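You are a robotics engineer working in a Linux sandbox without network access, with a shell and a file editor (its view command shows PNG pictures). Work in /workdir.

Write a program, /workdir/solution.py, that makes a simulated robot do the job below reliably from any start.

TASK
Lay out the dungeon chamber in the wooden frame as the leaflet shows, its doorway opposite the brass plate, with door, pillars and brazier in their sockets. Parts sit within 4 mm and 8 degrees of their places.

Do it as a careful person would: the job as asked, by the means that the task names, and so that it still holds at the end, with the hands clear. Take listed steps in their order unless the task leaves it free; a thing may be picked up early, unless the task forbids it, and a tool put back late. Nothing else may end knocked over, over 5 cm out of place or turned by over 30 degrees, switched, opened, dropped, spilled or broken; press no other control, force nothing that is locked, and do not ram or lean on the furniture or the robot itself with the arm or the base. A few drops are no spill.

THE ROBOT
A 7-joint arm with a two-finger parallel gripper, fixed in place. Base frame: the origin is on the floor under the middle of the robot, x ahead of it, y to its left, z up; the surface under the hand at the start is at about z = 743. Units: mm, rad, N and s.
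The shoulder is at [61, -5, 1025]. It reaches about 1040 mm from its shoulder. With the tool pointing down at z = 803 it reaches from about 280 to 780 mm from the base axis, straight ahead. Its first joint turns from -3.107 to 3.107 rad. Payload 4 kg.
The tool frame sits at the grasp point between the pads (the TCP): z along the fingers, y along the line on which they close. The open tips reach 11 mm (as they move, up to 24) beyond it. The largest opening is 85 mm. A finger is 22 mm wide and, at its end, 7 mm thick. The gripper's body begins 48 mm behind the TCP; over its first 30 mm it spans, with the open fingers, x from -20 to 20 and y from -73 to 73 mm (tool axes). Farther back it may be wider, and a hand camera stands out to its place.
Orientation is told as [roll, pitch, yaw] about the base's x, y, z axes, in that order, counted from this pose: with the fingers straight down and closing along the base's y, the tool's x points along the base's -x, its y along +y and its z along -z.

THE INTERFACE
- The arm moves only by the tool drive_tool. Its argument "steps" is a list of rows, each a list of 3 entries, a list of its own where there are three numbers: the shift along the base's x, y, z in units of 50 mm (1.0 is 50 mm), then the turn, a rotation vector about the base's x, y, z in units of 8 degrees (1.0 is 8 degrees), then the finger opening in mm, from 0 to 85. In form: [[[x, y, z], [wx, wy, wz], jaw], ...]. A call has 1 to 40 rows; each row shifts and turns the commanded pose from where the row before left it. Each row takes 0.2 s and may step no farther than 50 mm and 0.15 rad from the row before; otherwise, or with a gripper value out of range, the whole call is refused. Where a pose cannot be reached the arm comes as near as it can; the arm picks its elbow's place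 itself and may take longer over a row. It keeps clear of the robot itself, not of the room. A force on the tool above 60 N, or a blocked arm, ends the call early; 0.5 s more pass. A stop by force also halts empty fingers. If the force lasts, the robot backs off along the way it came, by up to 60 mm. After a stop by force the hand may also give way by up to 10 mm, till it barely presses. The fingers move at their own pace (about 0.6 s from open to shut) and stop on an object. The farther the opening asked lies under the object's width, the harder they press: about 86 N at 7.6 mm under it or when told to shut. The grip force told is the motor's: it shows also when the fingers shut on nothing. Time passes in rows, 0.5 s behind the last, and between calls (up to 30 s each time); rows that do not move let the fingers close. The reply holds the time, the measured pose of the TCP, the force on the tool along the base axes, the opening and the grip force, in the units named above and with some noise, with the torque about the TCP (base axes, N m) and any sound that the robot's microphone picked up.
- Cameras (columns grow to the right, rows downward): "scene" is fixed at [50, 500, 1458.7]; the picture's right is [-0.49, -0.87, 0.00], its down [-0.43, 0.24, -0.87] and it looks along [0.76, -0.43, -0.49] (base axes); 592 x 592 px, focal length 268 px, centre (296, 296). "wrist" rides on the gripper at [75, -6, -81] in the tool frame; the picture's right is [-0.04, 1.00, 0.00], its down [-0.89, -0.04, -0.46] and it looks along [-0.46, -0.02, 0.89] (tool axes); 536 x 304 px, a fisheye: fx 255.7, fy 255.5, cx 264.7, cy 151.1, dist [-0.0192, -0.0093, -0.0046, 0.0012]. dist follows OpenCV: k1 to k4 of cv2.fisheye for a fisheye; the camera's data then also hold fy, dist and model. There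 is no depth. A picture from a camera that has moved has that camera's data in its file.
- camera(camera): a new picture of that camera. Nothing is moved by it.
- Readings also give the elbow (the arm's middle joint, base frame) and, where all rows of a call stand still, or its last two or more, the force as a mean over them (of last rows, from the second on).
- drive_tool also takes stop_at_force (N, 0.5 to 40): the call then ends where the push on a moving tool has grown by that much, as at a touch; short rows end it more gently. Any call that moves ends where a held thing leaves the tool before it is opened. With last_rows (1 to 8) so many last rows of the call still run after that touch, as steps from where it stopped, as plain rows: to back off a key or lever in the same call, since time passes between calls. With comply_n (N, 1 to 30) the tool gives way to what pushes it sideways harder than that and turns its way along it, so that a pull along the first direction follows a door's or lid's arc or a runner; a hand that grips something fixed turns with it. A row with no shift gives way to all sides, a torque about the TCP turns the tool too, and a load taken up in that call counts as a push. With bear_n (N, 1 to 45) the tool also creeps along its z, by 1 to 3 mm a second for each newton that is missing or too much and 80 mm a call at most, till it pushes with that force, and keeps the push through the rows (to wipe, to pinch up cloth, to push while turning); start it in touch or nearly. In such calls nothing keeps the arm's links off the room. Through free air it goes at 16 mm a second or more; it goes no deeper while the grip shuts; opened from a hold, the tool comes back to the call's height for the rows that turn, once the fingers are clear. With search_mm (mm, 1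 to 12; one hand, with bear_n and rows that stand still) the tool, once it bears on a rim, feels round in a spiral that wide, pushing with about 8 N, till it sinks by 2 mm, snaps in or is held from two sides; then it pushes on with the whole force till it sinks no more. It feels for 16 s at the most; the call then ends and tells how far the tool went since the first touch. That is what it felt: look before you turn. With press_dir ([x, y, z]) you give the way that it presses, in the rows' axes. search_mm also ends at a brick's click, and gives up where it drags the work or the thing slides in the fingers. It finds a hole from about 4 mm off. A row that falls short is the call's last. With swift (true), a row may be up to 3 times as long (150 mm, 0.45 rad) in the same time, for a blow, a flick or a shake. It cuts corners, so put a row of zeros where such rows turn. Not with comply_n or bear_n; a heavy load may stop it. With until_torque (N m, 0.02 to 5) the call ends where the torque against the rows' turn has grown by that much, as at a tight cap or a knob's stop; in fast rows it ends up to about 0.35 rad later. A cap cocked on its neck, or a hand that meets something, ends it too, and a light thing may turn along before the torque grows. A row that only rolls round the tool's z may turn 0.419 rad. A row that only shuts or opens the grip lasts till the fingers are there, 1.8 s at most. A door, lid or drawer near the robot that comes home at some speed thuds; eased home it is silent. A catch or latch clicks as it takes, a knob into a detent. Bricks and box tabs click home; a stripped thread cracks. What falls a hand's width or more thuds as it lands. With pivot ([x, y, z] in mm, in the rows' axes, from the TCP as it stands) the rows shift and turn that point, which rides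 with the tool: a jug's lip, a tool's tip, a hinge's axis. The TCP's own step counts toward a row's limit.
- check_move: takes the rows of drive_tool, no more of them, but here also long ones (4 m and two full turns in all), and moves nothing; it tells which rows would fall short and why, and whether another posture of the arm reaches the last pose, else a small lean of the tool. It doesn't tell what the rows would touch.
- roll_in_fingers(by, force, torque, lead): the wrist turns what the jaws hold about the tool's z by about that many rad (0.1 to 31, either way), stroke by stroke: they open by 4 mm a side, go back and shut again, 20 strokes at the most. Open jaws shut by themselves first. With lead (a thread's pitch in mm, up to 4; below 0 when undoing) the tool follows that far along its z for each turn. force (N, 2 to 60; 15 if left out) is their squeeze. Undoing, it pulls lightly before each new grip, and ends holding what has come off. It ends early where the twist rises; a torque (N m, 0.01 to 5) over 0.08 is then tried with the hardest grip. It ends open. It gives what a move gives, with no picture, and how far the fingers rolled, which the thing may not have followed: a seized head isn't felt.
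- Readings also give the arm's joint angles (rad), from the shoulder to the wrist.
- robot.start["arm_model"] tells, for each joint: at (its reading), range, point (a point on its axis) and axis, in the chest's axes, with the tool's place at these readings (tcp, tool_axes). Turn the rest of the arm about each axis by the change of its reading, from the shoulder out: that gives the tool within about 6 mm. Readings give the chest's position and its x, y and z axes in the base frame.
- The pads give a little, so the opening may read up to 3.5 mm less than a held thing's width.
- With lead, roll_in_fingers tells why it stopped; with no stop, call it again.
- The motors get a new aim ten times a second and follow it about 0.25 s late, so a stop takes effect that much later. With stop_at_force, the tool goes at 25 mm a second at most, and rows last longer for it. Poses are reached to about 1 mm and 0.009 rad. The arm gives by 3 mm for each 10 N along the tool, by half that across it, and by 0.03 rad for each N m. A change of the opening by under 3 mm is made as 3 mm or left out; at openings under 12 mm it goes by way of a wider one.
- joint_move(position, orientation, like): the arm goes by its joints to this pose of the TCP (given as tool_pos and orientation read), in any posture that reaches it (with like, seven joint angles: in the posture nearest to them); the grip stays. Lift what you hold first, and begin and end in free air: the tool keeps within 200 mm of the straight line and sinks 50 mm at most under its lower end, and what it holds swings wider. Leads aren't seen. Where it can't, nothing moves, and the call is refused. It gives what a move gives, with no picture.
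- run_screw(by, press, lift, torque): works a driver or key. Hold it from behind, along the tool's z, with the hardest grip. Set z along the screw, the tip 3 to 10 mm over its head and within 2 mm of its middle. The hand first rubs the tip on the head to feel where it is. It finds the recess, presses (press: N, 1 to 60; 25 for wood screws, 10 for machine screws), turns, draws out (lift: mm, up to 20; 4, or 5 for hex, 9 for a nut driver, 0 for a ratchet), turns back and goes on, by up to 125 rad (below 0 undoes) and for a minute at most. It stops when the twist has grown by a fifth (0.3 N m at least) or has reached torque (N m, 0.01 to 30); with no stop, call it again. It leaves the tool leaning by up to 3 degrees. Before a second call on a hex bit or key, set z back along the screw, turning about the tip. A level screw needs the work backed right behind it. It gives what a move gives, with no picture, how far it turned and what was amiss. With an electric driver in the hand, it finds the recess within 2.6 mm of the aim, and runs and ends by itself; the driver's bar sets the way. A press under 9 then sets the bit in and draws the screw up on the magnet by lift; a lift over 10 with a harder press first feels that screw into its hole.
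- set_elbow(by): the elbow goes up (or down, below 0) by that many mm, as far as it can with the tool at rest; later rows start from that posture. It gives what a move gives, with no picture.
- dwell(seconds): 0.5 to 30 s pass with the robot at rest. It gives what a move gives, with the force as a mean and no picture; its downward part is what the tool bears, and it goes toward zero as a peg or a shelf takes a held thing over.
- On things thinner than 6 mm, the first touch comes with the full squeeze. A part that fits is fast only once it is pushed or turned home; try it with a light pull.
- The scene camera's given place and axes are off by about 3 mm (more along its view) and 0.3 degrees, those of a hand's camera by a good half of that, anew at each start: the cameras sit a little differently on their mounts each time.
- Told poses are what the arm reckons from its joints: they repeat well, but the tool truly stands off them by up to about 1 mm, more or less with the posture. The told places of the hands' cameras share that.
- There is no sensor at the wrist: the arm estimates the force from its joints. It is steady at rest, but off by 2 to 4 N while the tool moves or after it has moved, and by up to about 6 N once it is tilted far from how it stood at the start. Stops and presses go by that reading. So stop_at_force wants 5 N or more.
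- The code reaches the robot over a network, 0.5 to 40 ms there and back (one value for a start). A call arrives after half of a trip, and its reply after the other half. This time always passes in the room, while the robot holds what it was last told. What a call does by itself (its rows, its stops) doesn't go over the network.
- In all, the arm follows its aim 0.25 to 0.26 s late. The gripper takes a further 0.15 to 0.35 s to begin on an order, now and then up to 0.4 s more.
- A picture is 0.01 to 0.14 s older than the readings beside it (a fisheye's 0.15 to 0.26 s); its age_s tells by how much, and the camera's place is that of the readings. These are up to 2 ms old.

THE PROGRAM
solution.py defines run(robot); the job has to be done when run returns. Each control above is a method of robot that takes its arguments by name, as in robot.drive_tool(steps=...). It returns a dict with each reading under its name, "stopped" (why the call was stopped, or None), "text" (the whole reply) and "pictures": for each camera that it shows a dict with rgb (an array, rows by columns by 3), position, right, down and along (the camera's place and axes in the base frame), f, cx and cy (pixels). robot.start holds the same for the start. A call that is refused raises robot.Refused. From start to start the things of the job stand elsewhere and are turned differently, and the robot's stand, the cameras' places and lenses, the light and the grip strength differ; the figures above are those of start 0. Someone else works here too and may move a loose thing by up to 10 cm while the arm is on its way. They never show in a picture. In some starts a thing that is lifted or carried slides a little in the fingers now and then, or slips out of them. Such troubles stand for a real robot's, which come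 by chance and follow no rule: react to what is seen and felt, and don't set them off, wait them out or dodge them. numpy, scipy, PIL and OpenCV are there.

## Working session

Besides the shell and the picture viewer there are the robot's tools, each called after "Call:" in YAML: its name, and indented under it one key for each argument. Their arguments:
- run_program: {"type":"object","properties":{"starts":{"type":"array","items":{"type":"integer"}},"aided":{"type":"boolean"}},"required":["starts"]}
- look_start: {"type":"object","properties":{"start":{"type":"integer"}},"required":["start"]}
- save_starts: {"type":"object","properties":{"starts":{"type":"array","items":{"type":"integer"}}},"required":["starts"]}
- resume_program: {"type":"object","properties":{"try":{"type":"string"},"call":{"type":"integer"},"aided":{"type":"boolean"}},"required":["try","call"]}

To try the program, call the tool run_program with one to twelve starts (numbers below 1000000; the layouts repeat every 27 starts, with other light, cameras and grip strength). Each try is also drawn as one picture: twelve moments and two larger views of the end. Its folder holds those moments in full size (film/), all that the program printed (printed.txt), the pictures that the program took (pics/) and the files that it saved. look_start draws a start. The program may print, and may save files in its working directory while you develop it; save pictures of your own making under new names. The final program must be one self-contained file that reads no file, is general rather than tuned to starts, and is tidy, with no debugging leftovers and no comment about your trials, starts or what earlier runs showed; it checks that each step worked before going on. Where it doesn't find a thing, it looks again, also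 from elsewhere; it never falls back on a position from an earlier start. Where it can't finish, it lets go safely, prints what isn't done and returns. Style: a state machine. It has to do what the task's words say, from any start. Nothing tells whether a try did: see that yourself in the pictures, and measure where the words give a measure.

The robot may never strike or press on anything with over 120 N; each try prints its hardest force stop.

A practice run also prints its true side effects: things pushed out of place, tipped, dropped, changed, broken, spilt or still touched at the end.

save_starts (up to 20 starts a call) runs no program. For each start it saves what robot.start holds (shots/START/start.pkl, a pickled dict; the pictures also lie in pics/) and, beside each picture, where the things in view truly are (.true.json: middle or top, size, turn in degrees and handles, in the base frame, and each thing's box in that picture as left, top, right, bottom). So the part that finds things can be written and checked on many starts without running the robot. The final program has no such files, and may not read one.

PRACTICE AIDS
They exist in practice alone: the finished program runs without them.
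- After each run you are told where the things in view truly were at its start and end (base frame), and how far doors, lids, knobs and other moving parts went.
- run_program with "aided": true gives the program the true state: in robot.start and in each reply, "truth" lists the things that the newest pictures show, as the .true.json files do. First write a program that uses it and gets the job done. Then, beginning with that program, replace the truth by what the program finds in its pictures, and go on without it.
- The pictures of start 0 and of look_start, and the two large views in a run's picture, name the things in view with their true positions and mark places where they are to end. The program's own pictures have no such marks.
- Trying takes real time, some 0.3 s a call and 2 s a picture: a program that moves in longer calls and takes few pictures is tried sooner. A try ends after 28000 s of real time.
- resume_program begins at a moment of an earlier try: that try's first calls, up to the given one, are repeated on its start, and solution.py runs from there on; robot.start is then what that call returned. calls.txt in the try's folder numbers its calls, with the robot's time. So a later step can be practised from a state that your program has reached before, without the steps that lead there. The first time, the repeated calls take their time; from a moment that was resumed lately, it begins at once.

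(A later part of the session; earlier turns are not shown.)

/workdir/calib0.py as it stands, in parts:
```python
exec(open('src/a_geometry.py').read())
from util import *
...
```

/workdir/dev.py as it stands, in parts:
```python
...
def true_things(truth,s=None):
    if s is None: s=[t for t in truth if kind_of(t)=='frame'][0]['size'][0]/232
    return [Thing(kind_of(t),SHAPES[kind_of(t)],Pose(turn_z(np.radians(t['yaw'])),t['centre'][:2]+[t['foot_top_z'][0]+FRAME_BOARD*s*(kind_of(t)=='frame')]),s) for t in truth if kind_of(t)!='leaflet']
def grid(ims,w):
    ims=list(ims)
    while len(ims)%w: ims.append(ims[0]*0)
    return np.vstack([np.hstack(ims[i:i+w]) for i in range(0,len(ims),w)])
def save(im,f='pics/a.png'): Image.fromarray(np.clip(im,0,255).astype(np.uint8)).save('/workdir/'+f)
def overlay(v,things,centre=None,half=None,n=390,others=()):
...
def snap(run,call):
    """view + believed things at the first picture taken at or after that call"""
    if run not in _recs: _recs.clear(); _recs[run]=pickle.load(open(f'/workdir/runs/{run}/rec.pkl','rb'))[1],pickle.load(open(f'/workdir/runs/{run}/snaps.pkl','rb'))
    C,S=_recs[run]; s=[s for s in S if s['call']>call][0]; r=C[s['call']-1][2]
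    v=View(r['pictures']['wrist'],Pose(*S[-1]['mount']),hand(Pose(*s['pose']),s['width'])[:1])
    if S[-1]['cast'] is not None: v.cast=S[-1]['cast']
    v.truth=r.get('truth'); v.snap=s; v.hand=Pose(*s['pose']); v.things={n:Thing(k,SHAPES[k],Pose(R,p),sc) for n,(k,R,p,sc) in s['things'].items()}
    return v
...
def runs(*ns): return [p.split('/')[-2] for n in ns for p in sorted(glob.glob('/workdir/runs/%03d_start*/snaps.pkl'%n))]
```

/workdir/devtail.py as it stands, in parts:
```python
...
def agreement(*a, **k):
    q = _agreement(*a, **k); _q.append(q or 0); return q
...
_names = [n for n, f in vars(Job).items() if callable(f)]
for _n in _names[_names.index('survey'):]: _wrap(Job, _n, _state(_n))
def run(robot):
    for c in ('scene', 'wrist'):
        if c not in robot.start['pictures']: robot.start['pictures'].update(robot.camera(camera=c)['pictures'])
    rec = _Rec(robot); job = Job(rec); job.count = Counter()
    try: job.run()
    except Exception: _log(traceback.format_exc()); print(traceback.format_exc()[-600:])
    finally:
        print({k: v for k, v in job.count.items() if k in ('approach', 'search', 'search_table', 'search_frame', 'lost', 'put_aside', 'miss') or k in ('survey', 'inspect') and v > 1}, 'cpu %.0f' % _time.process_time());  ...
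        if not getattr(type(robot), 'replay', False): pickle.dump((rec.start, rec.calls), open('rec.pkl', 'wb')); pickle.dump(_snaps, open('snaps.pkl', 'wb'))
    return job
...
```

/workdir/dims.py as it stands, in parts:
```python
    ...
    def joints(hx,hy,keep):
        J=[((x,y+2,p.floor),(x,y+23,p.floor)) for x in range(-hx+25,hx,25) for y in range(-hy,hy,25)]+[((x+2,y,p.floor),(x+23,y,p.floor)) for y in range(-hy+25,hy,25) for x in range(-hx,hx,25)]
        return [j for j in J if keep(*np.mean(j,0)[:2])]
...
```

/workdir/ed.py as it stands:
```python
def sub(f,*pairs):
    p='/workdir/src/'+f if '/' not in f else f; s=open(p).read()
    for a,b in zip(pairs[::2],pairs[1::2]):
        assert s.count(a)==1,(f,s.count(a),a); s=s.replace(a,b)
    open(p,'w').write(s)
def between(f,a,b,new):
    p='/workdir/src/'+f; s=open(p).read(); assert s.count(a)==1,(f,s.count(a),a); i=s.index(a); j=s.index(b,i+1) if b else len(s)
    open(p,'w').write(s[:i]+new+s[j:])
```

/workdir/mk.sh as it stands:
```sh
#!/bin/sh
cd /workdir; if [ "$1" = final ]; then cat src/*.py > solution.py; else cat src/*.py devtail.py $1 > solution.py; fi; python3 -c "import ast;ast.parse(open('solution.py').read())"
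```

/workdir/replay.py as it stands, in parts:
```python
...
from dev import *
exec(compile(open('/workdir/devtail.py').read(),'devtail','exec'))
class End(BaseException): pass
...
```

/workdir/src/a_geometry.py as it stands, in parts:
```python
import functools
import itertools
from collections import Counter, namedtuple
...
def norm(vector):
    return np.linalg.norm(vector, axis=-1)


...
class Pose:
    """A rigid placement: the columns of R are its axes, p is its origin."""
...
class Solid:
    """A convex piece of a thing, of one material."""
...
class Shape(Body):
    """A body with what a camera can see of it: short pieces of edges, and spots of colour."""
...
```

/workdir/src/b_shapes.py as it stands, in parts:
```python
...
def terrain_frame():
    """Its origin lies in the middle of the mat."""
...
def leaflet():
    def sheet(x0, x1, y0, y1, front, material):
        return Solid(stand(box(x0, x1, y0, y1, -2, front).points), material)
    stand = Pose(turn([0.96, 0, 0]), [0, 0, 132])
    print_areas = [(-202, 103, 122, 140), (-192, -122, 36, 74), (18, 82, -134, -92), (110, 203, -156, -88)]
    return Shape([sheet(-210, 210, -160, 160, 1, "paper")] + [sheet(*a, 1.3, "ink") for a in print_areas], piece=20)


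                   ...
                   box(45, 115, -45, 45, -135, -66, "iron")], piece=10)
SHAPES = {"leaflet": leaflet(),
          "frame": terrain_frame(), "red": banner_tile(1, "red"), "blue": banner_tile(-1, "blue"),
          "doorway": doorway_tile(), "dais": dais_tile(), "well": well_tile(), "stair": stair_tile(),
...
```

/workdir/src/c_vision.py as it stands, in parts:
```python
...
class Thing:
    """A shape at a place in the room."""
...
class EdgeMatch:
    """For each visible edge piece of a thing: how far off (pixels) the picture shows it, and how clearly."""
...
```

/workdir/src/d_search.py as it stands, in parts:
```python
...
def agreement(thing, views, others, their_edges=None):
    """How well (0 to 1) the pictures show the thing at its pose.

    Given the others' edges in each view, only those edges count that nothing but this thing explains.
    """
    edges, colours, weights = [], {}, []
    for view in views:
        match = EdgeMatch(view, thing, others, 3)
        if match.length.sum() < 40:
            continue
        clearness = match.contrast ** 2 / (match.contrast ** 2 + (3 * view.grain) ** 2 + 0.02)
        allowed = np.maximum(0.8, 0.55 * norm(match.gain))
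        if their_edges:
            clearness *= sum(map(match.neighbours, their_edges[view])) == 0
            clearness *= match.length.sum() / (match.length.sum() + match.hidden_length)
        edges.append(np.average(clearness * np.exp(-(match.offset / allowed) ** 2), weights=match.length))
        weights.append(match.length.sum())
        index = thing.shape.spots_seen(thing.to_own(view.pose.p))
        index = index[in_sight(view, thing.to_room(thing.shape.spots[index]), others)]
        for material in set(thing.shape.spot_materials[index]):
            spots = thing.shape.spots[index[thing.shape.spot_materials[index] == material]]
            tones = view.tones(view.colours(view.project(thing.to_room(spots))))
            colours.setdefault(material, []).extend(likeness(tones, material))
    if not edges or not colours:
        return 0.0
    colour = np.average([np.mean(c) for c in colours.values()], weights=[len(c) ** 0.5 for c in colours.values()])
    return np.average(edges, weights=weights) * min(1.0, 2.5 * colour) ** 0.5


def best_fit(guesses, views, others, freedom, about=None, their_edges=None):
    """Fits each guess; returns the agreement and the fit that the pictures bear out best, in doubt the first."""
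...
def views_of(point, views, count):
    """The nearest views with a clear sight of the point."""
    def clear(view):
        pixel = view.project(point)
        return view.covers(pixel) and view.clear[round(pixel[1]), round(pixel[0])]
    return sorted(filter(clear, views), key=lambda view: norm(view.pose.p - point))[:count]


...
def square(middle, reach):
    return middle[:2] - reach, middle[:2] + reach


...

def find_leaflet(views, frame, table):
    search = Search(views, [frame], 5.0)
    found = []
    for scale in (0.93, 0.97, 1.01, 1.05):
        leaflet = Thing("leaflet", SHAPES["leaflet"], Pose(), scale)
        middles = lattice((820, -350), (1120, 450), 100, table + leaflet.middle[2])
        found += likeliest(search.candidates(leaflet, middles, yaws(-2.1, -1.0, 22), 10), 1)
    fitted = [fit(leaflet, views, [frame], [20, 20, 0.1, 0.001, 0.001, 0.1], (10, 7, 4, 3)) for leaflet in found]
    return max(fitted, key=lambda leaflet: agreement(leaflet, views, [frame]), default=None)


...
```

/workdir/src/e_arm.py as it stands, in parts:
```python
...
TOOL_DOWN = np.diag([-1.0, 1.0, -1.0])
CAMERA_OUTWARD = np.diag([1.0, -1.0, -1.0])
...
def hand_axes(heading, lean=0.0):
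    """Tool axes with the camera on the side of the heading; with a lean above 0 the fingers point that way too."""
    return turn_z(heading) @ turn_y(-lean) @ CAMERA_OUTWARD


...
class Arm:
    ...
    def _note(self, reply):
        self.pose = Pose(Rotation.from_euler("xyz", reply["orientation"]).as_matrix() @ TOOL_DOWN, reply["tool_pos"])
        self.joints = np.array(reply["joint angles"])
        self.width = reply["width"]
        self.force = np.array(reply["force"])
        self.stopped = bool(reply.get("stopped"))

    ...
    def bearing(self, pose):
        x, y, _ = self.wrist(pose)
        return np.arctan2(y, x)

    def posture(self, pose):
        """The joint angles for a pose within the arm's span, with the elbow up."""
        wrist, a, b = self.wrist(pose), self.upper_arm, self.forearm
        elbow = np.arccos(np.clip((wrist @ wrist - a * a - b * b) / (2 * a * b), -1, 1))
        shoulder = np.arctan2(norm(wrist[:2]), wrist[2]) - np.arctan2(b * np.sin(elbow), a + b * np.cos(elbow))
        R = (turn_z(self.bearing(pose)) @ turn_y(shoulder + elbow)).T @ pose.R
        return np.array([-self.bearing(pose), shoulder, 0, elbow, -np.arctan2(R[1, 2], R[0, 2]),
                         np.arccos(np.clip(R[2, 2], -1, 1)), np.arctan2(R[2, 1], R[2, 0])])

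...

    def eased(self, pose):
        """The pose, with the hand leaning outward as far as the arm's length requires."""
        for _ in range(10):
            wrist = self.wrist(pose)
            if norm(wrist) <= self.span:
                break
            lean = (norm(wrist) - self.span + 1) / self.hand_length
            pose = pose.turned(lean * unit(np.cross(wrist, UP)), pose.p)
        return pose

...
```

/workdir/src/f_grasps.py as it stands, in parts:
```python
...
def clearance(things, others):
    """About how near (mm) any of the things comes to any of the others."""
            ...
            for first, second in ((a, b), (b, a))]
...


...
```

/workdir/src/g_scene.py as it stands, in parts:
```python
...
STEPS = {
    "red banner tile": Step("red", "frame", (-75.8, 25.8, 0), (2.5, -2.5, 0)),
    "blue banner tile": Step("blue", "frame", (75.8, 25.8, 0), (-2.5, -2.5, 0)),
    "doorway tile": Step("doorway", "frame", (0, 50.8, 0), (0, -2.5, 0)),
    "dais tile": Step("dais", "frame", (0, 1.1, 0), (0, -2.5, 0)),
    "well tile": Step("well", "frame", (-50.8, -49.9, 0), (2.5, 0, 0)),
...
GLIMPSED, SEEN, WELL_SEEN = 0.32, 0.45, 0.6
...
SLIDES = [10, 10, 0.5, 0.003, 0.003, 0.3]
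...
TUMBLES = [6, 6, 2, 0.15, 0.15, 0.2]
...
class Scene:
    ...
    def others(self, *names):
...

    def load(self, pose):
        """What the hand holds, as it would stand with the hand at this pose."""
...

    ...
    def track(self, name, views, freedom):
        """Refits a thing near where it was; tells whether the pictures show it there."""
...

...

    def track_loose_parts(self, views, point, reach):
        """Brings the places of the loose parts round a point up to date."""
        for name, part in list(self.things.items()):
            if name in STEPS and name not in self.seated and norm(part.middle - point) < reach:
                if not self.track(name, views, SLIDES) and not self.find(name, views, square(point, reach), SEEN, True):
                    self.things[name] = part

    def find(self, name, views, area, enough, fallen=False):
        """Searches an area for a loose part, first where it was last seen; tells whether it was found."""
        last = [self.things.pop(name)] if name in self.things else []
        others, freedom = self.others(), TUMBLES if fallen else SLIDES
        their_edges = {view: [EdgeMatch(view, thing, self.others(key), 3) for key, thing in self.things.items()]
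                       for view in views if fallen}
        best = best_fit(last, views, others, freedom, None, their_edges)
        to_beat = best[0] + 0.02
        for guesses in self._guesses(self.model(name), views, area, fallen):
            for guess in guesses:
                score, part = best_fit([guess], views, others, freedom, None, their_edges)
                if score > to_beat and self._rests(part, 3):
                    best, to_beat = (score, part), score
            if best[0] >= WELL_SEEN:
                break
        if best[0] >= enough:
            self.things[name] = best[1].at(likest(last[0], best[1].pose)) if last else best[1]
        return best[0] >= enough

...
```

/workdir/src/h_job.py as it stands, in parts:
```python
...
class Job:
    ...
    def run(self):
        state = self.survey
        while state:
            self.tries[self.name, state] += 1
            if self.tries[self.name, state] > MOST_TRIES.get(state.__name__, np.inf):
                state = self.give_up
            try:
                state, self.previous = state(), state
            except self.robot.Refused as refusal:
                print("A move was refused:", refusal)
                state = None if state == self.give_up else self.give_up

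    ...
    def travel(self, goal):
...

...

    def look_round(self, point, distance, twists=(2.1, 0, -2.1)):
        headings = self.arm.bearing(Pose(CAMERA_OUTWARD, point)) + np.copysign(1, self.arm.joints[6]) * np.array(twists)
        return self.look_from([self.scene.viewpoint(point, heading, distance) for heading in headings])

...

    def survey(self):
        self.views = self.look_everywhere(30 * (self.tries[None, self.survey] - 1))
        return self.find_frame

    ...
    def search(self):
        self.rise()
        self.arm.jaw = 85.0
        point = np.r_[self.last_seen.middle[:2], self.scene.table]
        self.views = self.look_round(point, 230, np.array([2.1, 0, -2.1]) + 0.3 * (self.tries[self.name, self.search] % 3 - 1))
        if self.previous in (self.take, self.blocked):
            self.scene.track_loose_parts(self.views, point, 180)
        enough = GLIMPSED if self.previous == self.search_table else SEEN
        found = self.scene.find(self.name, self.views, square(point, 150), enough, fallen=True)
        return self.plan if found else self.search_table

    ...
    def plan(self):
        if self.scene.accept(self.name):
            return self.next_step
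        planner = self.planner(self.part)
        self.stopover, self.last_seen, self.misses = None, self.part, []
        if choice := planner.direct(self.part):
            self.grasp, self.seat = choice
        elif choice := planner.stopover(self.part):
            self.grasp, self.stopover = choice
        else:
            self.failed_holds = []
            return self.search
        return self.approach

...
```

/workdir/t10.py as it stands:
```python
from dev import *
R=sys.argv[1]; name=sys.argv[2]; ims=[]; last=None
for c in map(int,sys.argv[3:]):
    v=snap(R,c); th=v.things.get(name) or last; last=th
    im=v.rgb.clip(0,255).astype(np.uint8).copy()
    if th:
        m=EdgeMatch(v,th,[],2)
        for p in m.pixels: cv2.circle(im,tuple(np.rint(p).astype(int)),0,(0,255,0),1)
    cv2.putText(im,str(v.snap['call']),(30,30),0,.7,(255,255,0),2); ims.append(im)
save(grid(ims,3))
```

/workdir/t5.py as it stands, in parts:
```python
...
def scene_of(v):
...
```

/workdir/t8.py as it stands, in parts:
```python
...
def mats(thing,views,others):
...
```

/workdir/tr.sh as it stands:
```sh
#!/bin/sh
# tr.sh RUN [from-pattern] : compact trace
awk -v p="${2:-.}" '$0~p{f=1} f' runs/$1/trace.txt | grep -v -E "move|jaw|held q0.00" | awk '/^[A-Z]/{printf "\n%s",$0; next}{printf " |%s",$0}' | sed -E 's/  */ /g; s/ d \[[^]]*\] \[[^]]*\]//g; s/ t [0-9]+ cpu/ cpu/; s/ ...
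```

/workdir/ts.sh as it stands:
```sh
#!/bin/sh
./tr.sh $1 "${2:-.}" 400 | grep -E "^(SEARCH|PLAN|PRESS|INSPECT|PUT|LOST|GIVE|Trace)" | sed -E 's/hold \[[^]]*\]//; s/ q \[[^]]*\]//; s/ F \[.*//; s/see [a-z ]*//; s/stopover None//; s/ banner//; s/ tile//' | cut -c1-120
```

```bash
cd /workdir && cat > e1.py <<'E'
from ed import *
sub('a_geometry.py','import functools\n','import contextlib\nimport functools\n')
sub('e_arm.py','np.array([-self.bearing(pose), shoulder','np.array([self.bearing(pose), shoulder',
'''    def eased(self, pose):''','''    def is_twisted(self):
        return np.abs(self.joints - self.posture(self.pose))[:6].max() > 1.0

    def untwist(self):
        """Takes the elbow-up posture at the present pose, if the joints can go there."""
        orientation = Rotation.from_matrix(self.pose.R @ TOOL_DOWN).as_euler("xyz")
        with contextlib.suppress(self.robot.Refused):
            self._note(self.robot.joint_move(position=self.pose.p.tolist(), orientation=orientation.tolist(),
                                             like=self.posture(self.pose).tolist()))
            self.aim = self.pose

    def eased(self, pose):''')
sub('h_job.py','        state = self.survey\n','        state = self.straighten\n',
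'''    def survey(self):
''','''    def straighten(self):
        """Brings the arm into the posture that all plans count on, in free air near the base."""
        for x, height in ((480, 260), (420, 330), (360, 420)):
            if self.arm.is_twisted():
                self.travel(Pose(hand_axes(0, 0.1), [x, 0, self.scene.table + height]))
                self.arm.untwist()
        return self.plan if self.name else self.survey

    def survey(self):
''',
'''        planner = self.planner(self.part)
''','''        if self.arm.is_twisted() and self.previous != self.straighten:
            return self.straighten
        planner = self.planner(self.part)
''')
sub('/workdir/devtail.py',"_names.index('survey')","_names.index('straighten')","k in ('survey', 'inspect')","k in ('survey', 'inspect', 'straighten')","'put_aside', 'miss')","'put_aside', 'miss', 'blocked')")
E
python3 e1.py && ./mk.sh && for s in 82 84 86 88 90 91; do echo == $s; ./ts.sh 026_start$s | awk '/^PLAN/{if(n>2||bad)printf "%s",buf; buf="";n=0;bad=0} {buf=buf $0 "\n"; n++} /stopover|SEARCH|LOST/{bad=1} END{if(n>3||bad)printf "%s",buf}' | sed -E 's/ cpu [0-9]+//'; done
```

```text
== 82
PLAN [red] call 30 | cost 5.7 width 10.3   tilt 0
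SEARCH [red] call 35 | True q0.78 err [-0.4 0.6 -0.1] yaw -0.5 tilt 0/0 | see brazier True q0.60 err [-0.6 -1.1 0
PLAN [brazier] call 213 | cost 11.4 width 24.2  stopover [500. 400. 735.1] tilt 0
== 84
PLAN [stair] call 129 | cost 5.7 width 31.6   tilt 0
LOST [stair] call 136
SEARCH [stair] call 136 | True q0.66 err [-0.7 0.8 0.3] yaw -0.3 tilt 1/0
PLAN [stair] call 142 | cost 5.7 width 31.6   tilt 1
LOST [stair] call 148
SEARCH [stair] call 148 | True q0.55 err [ 56.7 -141.7 26.2] yaw -0.8 tilt 90/0
PLAN [stair] call 154 | cost 36.7 width 8.9  stopover [419.4 150. 765.7] tilt 90
PLAN [stair] call 160 | cost 12.4 width 31.6  stopover [500. 360. 741.1] tilt 0
== 86
PLAN [dais] call 89 | cost 0.0 width 31.0   tilt 0
PRESS [dais] call 102 | offset [ 0.1 -0.7 0.4]
SEARCH [dais] call 109 | True q0.50 err [-0.3 -0.3 -0.3] yaw 0.1 tilt 1/0
PLAN [stair] call 155 | cost 0.0 width 33.3   tilt 0
LOST [stair] call 162
SEARCH [stair] call 162 | True q0.71 err [-0.6 -0. 0. ] yaw -0.4 tilt 1/0
PLAN [door] call 185 | cost 5.7 width 10.1   tilt 0
PRESS [door] call 198 | offset [-0.7 0.2 15. ]
PRESS [door] call 202 | offset [ 2. 0.4 14.8]
PRESS [door] call 205 | offset [ 1.3 -2.5 16.3]
PRESS [door] call 209 | offset [-1.7 -0.7 15.6]
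PRESS [door] call 213 | offset [-1.4 -3. 15. ]
PRESS [door] call 217 | offset [ 1. 3.1 19.2]
PUT_ASIDE [door] call 219
== 88
PLAN [doorway] call 69 | cost 5.7 width 10.3  stopover [ 500. -240. 742.8] tilt 0
PLAN [doorway] call 85 | cost 0.0 width 10.3   tilt 0
PRESS [doorway] call 98 | offset [ 0. -0.8 -0.4]
SEARCH [doorway] call 105 | True q0.56 err [0. 0.6 0.5] yaw 0.3 tilt 0/0
PLAN [dais] call 131 | cost 0.0 width 31.4   tilt 0
LOST [dais] call 138
SEARCH [dais] call 139 | True q0.69 err [-0.6 0.8 0.1] yaw -0.3 tilt 0/0
PLAN [door] call 202 | cost 0.0 width 10.2   tilt 0
PRESS [door] call 216 | offset [ 0.1 -0.2 19.4]
PRESS [door] call 220 | offset [-2.6 0.1 21.1]
PRESS [door] call 224 | offset [ 0.7 -2.4 18.5]
PUT_ASIDE [door] call 228
== 90
PLAN [left pillar] call 165 | cost 2.9 width 16.5   tilt 0
PRESS [left pillar] call 178 | offset [ 0.3 0.1 17.6]
PRESS [left pillar] call 182 | offset [-1.9 -0.3 17.2]
PRESS [left pillar] call 186 | offset [ 0.6 -2.5 17.5]
PRESS [left pillar] call 190 | offset [-1.4 2. 17.4]
PRESS [left pillar] call 194 | offset [ 1.2 2.8 17.4]
PRESS [left pillar] call 198 | offset [-2.2 -0.2 16.8]
PUT_ASIDE [left pillar] call 200
== 91
PLAN [door] call 147 | cost 20.7 width 46.8  stopover [540. 340. 741.3] tilt 0
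PLAN [left pillar] call 182 | cost 0.0 width 18.8   tilt 0
PRESS [left pillar] call 195 | offset [ 0. 0.4 15.8]
PRESS [left pillar] call 199 | offset [-0.2 -1.4 -0.3]
PLAN [brazier] call 222 | cost 0.0 width 24.3   tilt 0
PRESS [brazier] call 235 | offset [-0.7 0.4 15.5]
PRESS [brazier] call 239 | offset [ 2.4 -0.2 17.5]
PRESS [brazier] call 243 | offset [ 0. -1.8 -0.4]
INSPECT [None] call 248 | True q0.60 err [-0.3 0.4 -0.5] yaw 0.1 tilt 0/0 | see red True q0.76 err [-0. 0.6 0.3] 
```

```bash
cd /workdir && ./tr.sh 026_start90 "call 165" 260 | head -24 | sed -E 's/ \[left pillar\]//; s/ cpu [0-9]+//' | grep -v -E '^(PRESS|CARRY)'; echo; ./tr.sh 026_start91 "call 182" 260 | sed -E 's/ \[left pillar\]//; s/ cpu [0-9]+//' | grep -E '^(AIM|LOWER)'; echo; for r in 86 88; do ./tr.sh 026_start$r "PLAN .door. " 260 | grep '\[door' | sed -E 's/ cpu [0-9]+//' | grep -E '^(TAKE|AIM|LOWER)' | head -6; done;  ./tr.sh 026_start86 "call 102" 260 | grep CHECK | head -1;  ./tr.sh 026_start88 "call 98" 260 | grep CHECK | head -1
```

```text
NEXT_STEP [door] call 165
PLAN call 165 | cost 2.9 width 16.5 hold [ 0. 0.9 55. ] stopover None q [ 0.5 1.1 0. 0.8 -0. 1.1 0.2] tilt 0
APPROACH call 165 | see left pillar True q0.55 err [ 0.1 1.5 -0.8] yaw 0.2 tilt 0/0
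TAKE call 168 | see left pillar True q0.73 err [-0.1 0.9 -0.9] yaw 0.8 tilt 0/0
AIM call 173 | held q0.59/0.69 err [ 1.7 -2. -0.3] yaw 0.0 tilt 6/2 | see frame True q0.61 err [-0. 0.1 0.7] yaw -0.1 tilt 0/0 | see red banner tile True q0.76 err [ 0.1 -0.2 0.1] yaw 0.3 tilt 0/0
AIM call 175 | held q0.68/0.69 err [ 1.2 -1.7 -0.1] yaw -0.9 tilt 1/6 | see frame True q0.69 err [-0.3 0. 0.4] yaw -0.1 tilt 0/0 | see red banner tile True q0.76 err [-0.2 -0.1 -0.3] yaw 0.3 tilt 0/0
LOWER call 176 | offset [0.8 0.2 4.6] F [ 2.6 -0.4 0.8]
LOWER call 180 | offset [-1.7 -0.5 5.2] F [-0.7 0.8 -0.5] misses [0.8 0.2 4.6]
LOWER call 184 | offset [ 0.7 -2.2 5.6] F [-0.1 -0.2 -0.2] misses [-1.7 -0.5 5.2]
LOWER call 188 | offset [-1.6 2.4 5.7] F [0.2 1.7 0.1] misses [ 0.7 -2.2 5.6]
LOWER call 192 | offset [1.7 2.9 6.1] F [-0.4 2. 0.3] misses [-1.6 2.4 5.7]
LOWER call 196 | offset [-2. -0. 5.] F [-0.2 -0.1 -0.2] misses [1.7 2.9 6.1]
PUT_ASIDE call 200
AIM call 202 | held q0.61/0.62 err [ 1.9 -2. 0.6] yaw -0.3 tilt 1/6
AIM call 204 | held q0.59/0.59 err [ 1.9 -2.6 0.2] yaw -0.9 tilt 0/5

AIM call 190 | held q0.67/0.68 err [-0.5 0.3 0.5] yaw -0.2 tilt 0/0 | see frame True q0.71 err [-0.2 0.3 -0.4] yaw -0.2 tilt 0/0 | see red banner tile True q0.73 err [0.4 0.8 0.2] yaw -0.2 tilt 0/0
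AIM call 192 | held q0.74/0.75 err [-0.7 0.8 0.2] yaw -0.2 tilt 1/0 | see frame True q0.67 err [-0.3 -0.2 0.1] yaw -0.1 tilt 0/0 | see red banner tile True q0.70 err [0.2 0.4 0.7] yaw -0.2 tilt 0/0
LOWER call 193 | offset [0.2 0.8 4. ] F [-0.7 2.1 1.2]
LOWER call 197 | offset [-0. -2.2 -0.2] F [0. 0.4 1.8] misses [0.2 0.8 4. ]
AIM [right pillar] call 212 | held q0.66/0.66 err [ 0.2 1.5 -0.5] yaw 0.1 tilt 0/0 | see frame True q0.66 err [-0. 1.6 -0.9] yaw 0.0 tilt 0/0 | see blue banner tile True q0.70 err [ 0. 1.3 -0.5] yaw 0.0 tilt 0/0
AIM [right pillar] call 214 | held q0.67/0.67 err [ 0.6 1.3 -0. ] yaw 0.1 tilt 1/0 | see frame True q0.65 err [0.3 1.3 0.1] yaw 0.0 tilt 0/0 | see blue banner tile True q0.71 err [0.3 0.9 0.6] yaw -0.0 tilt 0/0
LOWER [right pillar] call 215 | offset [-0.3 -0.2 0.2] F [-1.2 0. 1.9]
AIM [brazier] call 230 | held q0.81/0.82 err [-0.8 0.3 -0.5] yaw -0.1 tilt 0/0 | see frame True q0.60 err [-0.7 1.2 -0.2] yaw 0.0 tilt 1/0 | see dais tile True q0.77 err [-0.4 1. -0.2] yaw -0.0 tilt 1/0
AIM [brazier] call 232 | held q0.74/0.76 err [-1.1 0.5 -0.6] yaw 0.2 tilt 0/0 | see frame True q0.59 err [-1. 0.5 -0.3] yaw -0.1 tilt 0/0 | see dais tile True q0.79 err [-1. 0.3 -0.3] yaw -0.3 tilt 0/0
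LOWER [brazier] call 233 | offset [-0.4 -0.1 3.5] F [-1.7 0.2 -0.7]
LOWER [brazier] call 237 | offset [2.1 0.3 5.3] F [-0.8 -0.1 1.1] misses [-0.4 -0.1 3.5]
LOWER [brazier] call 241 | offset [-0.1 -2.3 -0.3] F [-2.6 -1.3 0.3] misses [2.1 0.3 5.3]

TAKE [door] call 188 | see door True q0.77 err [-0.4 -1.3 -0.4] yaw -0.6 tilt 0/0
AIM [door] call 193 | see frame True q0.62 err [2.2 1.5 0.6] yaw -0.2 tilt 0/0 | see doorway tile True q0.83 err [ 0.4 -0.1 0.2] yaw 0.2 tilt 0/0
AIM [door] call 195 | see frame True q0.61 err [1.9 2. 0.6] yaw -0.2 tilt 0/0 | see doorway tile True q0.76 err [0.3 0.4 0.3] yaw 0.2 tilt 0/0
LOWER [door] call 196 | offset [-0.7 0.2 5.9] F [ 1.3 -1. -1.2]
LOWER [door] call 200 | offset [1.2 0.3 5.8] F [ 1.5 -0.2 -1.5] misses [-0.7 0.2 5.9]
LOWER [door] call 204 | offset [ 0.9 -2.3 11.1] F [ 1.5 -1.4 -1.5] misses [1.2 0.3 5.8]
TAKE [door] call 206 | see door True q0.78 err [0.8 0.8 0.7] yaw 0.2 tilt 0/0
AIM [door] call 211 | see frame True q0.64 err [1. 0.6 0.3] yaw -0.1 tilt 0/0 | see doorway tile True q0.77 err [ 0.2 -0.2 0.3] yaw 0.2 tilt 0/0
AIM [door] call 213 | see frame True q0.63 err [0.9 0.1 0.4] yaw 0.1 tilt 0/0 | see doorway tile True q0.74 err [ 0. -0.4 0.6] yaw 0.2 tilt 0/0
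LOWER [door] call 214 | offset [ 0.3 -0. 8.4] F [-0.6 0.7 1.1]
LOWER [door] call 218 | offset [-1.8 0.1 8.5] F [-0.4 0.4 3. ] misses [ 0.3 -0. 8.4]
LOWER [door] call 222 | offset [ 1.1 -2. 8.5] F [-0.5 0.2 0.8] misses [-1.8 0.1 8.5]
CHECK [dais tile] call 108 cpu 61 | see frame True q0.66 err [0.4 0.8 0.5] yaw 0.1 tilt 0/0 | see dais tile True q0.74 err [-0. 0.6 -1. ] yaw 0.2 tilt 0/0
CHECK [doorway tile] call 104 cpu 59 | see frame True q0.68 err [0.1 1.7 0.4] yaw 0.3 tilt 0/0 | see doorway tile True q0.77 err [0.3 1.1 0.4] yaw 0.3 tilt 0/0
```

```bash
cd /workdir && python3 t10.py 026_start84 'stair tile' 154 148 150 152 157 159; ./tr.sh 026_start84 "call 148" 260 | head -7
```

```text
LOST [stair tile] call 148 cpu 72
SEARCH [stair tile] call 148 cpu 72 | see stair tile True q0.55 err [ 56.7 -141.7 26.2] yaw -0.8 tilt 90/0
PLAN [stair tile] call 154 cpu 91 | cost 36.7 width 8.9 hold [-43.8 -21.3 4.5] stopover [419.4 150. 765.7] q [-0.2 1. 0. 1.3 0.3 0.3 2.7] tilt 90
APPROACH [stair tile] call 154 cpu 96 | see stair tile True q0.51 err [ 1.6 -4.3 -0.6] yaw 2.4 tilt 0/0
PLAN [stair tile] call 158 cpu 97 | cost 5.7 width 31.6 hold [17.6 0. 36. ] stopover None q [-0.3 1.3 0. 0.5 -0. 1.1 0.1] tilt 0
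APPROACH [stair tile] call 158 cpu 97 | see stair tile True q0.72 err [-0.9 1.8 -0.8] yaw 0.0 tilt 0/0
```

View /workdir/pics/a.png

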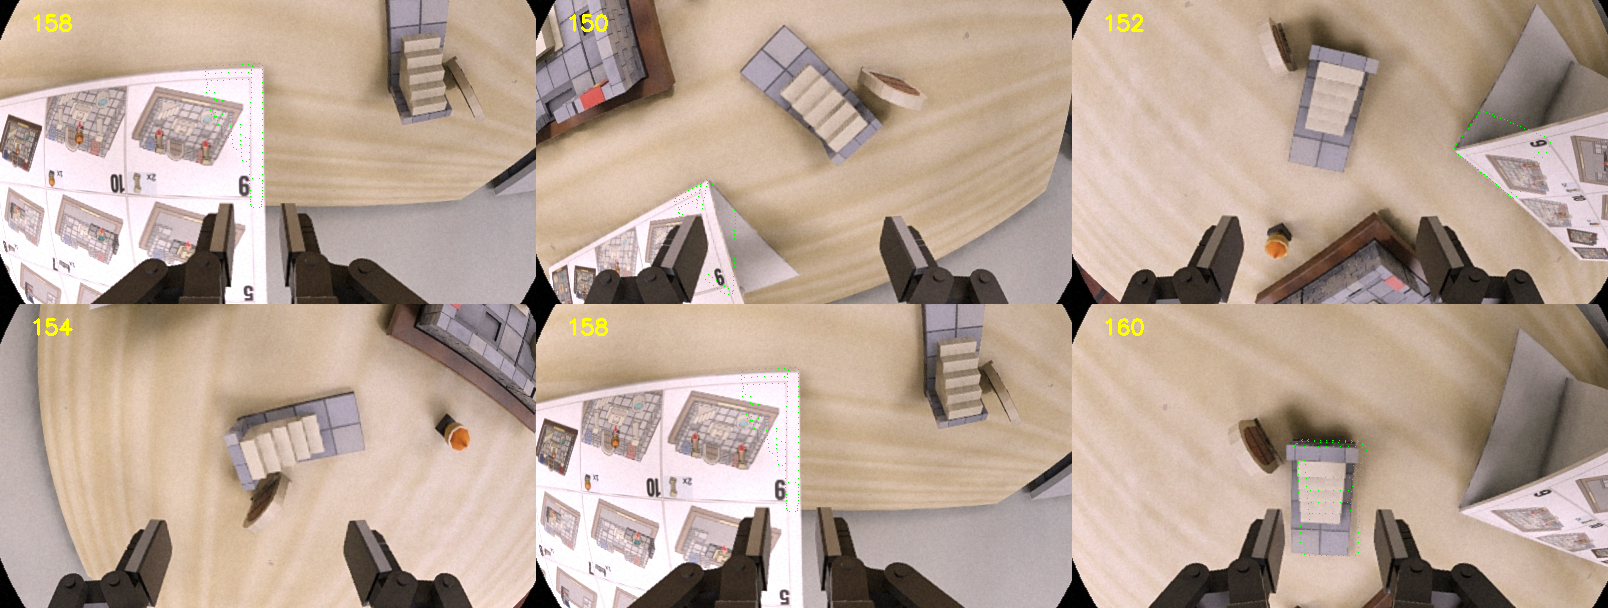

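```bash
cd /workdir && cat > t13.py <<'E'
from t5 import *
np.set_printoptions(precision=1,suppress=True)
R='026_start84'; V=[snap(R,c) for c in (148,150,152)]
s=scene_of(V[-1]); T=true_things(V[-1].truth,s.scale); st=[t for t in T if t.kind=='stair'][0]; d=[t for t in T if t.kind=='door'][0]
print('door moved',d.middle-s.things['door'].middle,'clear',clearance([st],s.others()),'leaflet',s.things['leaflet'].middle,s.things['leaflet'].scale,[ (t['centre'],t['size']) for t in V[-1].truth if t['name']=='leaflet'])
ph=snap(R,154).things['stair tile']; print('phantom to leaflet',clearance([ph],[s.things['leaflet']]))
for R in runs(23,26):
    st,C=pickle.load(open(f'runs/{R}/rec.pkl','rb')); L=snap(R,31).things.get('leaflet'); t=[t for c in C for t in c[2].get('truth') or [] if t['name']=='leaflet'][0]
    print(R,L.middle-t['centre'],'%.0f'%(420*L.scale-t['size'][0]),'%.1f'%(np.degrees(L.pose.yaw)-t['yaw']),end=' | ')
E
python3 t13.py
```

```text
door moved [ 0.3 -0.6 -0.3] clear 7.662495992557699 leaflet [ 934.5 -127.5  874.1] 1.01 [([935.0, -121.0, 879.0], [435.0, 199.0, 275.0])]
phantom to leaflet -1.155977094555966
023_start28 [0.7 3.7 2.8] 15 0.1 | 023_start32 [ -9.7  -9.5 -13.1] -37 0.2 | 023_start37 [ 17.7 -33.7 -18.1] -55 -9.8 | 023_start38 [-4.3 -4.3 -3.4] -6 -0.3 | 023_start58 [ -3.  -14.    7.5] 27 2.2 | 023_start62 [-2.5  8.5 -3.6] -9 1.0 | 026_start81 [2.4 6.2 3.7] 15 -0.5 | 026_start82 [-2.9  5.7 -2.2] -2 -0.3 | 026_start83 [-6.2  7.9  2.5] -10 -0.0 | 026_start84 [-0.5 -6.5 -4.9] -11 -1.6 | 026_start85 [-2.1  4.7 -3.4] -6 0.5 | 026_start86 [  0.7 -12.3  -2.5] -3 1.6 | 026_start87 [2.1 0.2 3.4] 13 0.4 | 026_start88 [-3.4 10.7 -3.7] -8 1.3 | 026_start89 [1.9 1.5 7.3] 25 0.3 | 026_start90 [-2.5  2.1 -4.5] -9 0.5 | 026_start91 [-4.   0.5 -7.7] -22 0.2 | 026_start92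 [-1.9  6.  -3.2] -6 -0.3 | 
```

```bash
cd /workdir && cat > t13.py <<'E'
from t5 import *
from t8 import mats
np.set_printoptions(precision=1,suppress=True)
R='026_start84'; V=[snap(R,c) for c in (148,150,152)]
s=scene_of(V[-1]); T=true_things(V[-1].truth,s.scale); st=[t for t in T if t.kind=='stair'][0]
O=s.others(); E={v:[EdgeMatch(v,o,[x for x in O if x is not o],3) for o in O] for v in V}
ph=snap(R,154).things['stair tile']; ims=[]
for t in (st,ph):
    q,p=best_fit([t],V,O,TUMBLES,None,E); print('%.2f'%q,['%.2f/%.2f'%(agreement(p,[v],O),agreement(p,[v],O,E)) for v in V],len(views_of(p.middle,V,4)),mats(p,V,O),[(int(m.length.sum()),int(m.hidden_length)) for m in (EdgeMatch(v,p,O,3) for v in V)])
    ims+=[overlay(v,[p],others=O) for v in V]
save(grid(ims,3))
E
python3 t13.py
```

```text
0.55 ['0.40/0.40', '0.78/0.78', '0.54/0.54'] 3 paving 0.66(329) sand 0.87(385) wall 0.64(58) [(1389, 1), (943, 2), (1371, 0)]
0.51 ['0.20/0.12', '0.51/0.51', '0.00/0.00'] 1 paving 0.21(539) sand 0.42(17) wall 0.08(17) [(376, 209), (421, 0), (0, 722)]
```

View /workdir/pics/a.png

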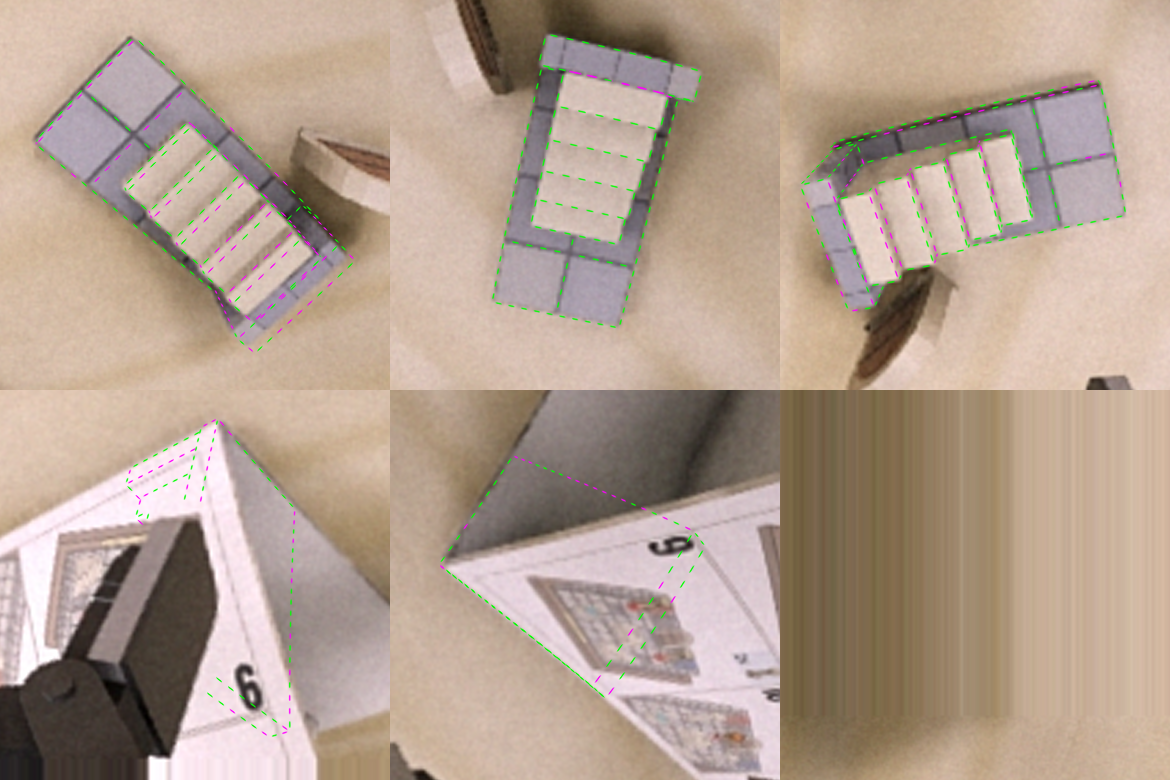

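```bash
cd /workdir && cat > e1.py <<'E'
from ed import *
sub('b_shapes.py','''SHAPES = {"leaflet": leaflet(),
          "frame": terrain_frame(), "red"''','''LEAFLET_STAND = Shape([Solid([(x, y, z) for x in (-230, 230) for y, z in ((-93, 0), (93, 264), (93, 0))], "paper")], piece=20)
SHAPES = {"leaflet": leaflet(), "frame": terrain_frame(), "red"''')
sub('d_search.py','''def find_leaflet(views, frame, table):
''','''def find_leaflet(views, frame, table):
    """The room that the leaflet takes up on its stand, or None."""
''','''    return max(fitted, key=lambda leaflet: agreement(leaflet, views, [frame]), default=None)
''','''    best = max(fitted, key=lambda leaflet: agreement(leaflet, views, [frame]), default=None)
    return best and Thing("leaflet", LEAFLET_STAND, best.pose, best.scale)
''','''    Given the others' edges in each view, only those edges count that nothing but this thing explains.
''','''    Given the others' edges in each view, the test is stricter: only those edges count that nothing but this thing
    explains, and a single picture counts for less.
''','''            clearness *= match.length.sum() / (match.length.sum() + match.hidden_length)
''','''            clearness *= match.length.sum() / (match.length.sum() + match.hidden_length) * min(1, 0.7 * len(views))
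''')
sub('h_job.py','if self.previous in (self.take, self.blocked):','if self.previous in (self.take, self.blocked):')
E
python3 e1.py && ./mk.sh && python3 t13.py; grep -n "track_loose" -B3 -A3 src/h_job.py
```

```text
0.55 ['0.40/0.28', '0.78/0.55', '0.54/0.38'] 3 paving 0.66(329) sand 0.87(385) wall 0.64(58) [(1389, 1), (943, 2), (1371, 0)]
0.36 ['0.20/0.08', '0.51/0.36', '0.00/0.00'] 1 paving 0.21(539) sand 0.42(17) wall 0.08(17) [(376, 209), (421, 0), (0, 722)]
194-        point = np.r_[self.last_seen.middle[:2], self.scene.table]
195-        self.views = self.look_round(point, 230, np.array([2.1, 0, -2.1]) + 0.3 * (self.tries[self.name, self.search] % 3 - 1))
196-        if self.previous in (self.take, self.blocked):
197:            self.scene.track_loose_parts(self.views, point, 180)
198-        enough = GLIMPSED if self.previous == self.search_table else SEEN
199-        found = self.scene.find(self.name, self.views, square(point, 150), enough, fallen=True)
200-        return self.plan if found else self.search_table
```

```bash
cd /workdir && cat > e1.py <<'E'
from ed import *
between('g_scene.py','    def track_loose_parts(','    def find(','''    def track_neighbours(self, name, views, point):
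        """Brings the places of the other loose parts round a point up to date: they may have been pushed or knocked over."""
        for other in [other for other in STEPS if other in self.things and other not in self.seated + [name]]:
            middle = self.things[other].middle
            if norm(middle - point) < 160 and views_of(middle, views, 1) and not self.track(other, views, SLIDES):
                self.find(other, views, square(middle, 125), SEEN, fallen=True)

''')
sub('h_job.py','''        self.views = self.look_round(point, 230, np.array([2.1, 0, -2.1]) + 0.3 * (self.tries[self.name, self.search] % 3 - 1))
        if self.previous in (self.take, self.blocked):
            self.scene.track_loose_parts(self.views, point, 180)
        enough = GLIMPSED if self.previous == self.search_table else SEEN
        found = self.scene.find(self.name, self.views, square(point, 150), enough, fallen=True)
''','''        self.views = self.look_round(point, 230, 0.3 * (self.tries[self.name, self.search] % 3 - 1))
        enough = GLIMPSED if self.previous == self.search_table else SEEN
        found = self.scene.find(self.name, self.views, square(point, 150), enough, fallen=True)
        self.scene.track_neighbours(self.name, self.views, point)
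''','''    def look_round(self, point, distance, twists=(2.1, 0, -2.1)):
        headings = self.arm.bearing(Pose(CAMERA_OUTWARD, point)) + np.copysign(1, self.arm.joints[6]) * np.array(twists)
''','''    def look_round(self, point, distance, twist=0.0):
        twists = np.copysign(1, self.arm.joints[6]) * (twist + np.array([2.1, 0, -2.1]))
        headings = self.arm.bearing(Pose(CAMERA_OUTWARD, point)) + twists
''')
E
python3 e1.py && ./mk.sh
```

```text
(no output)
```

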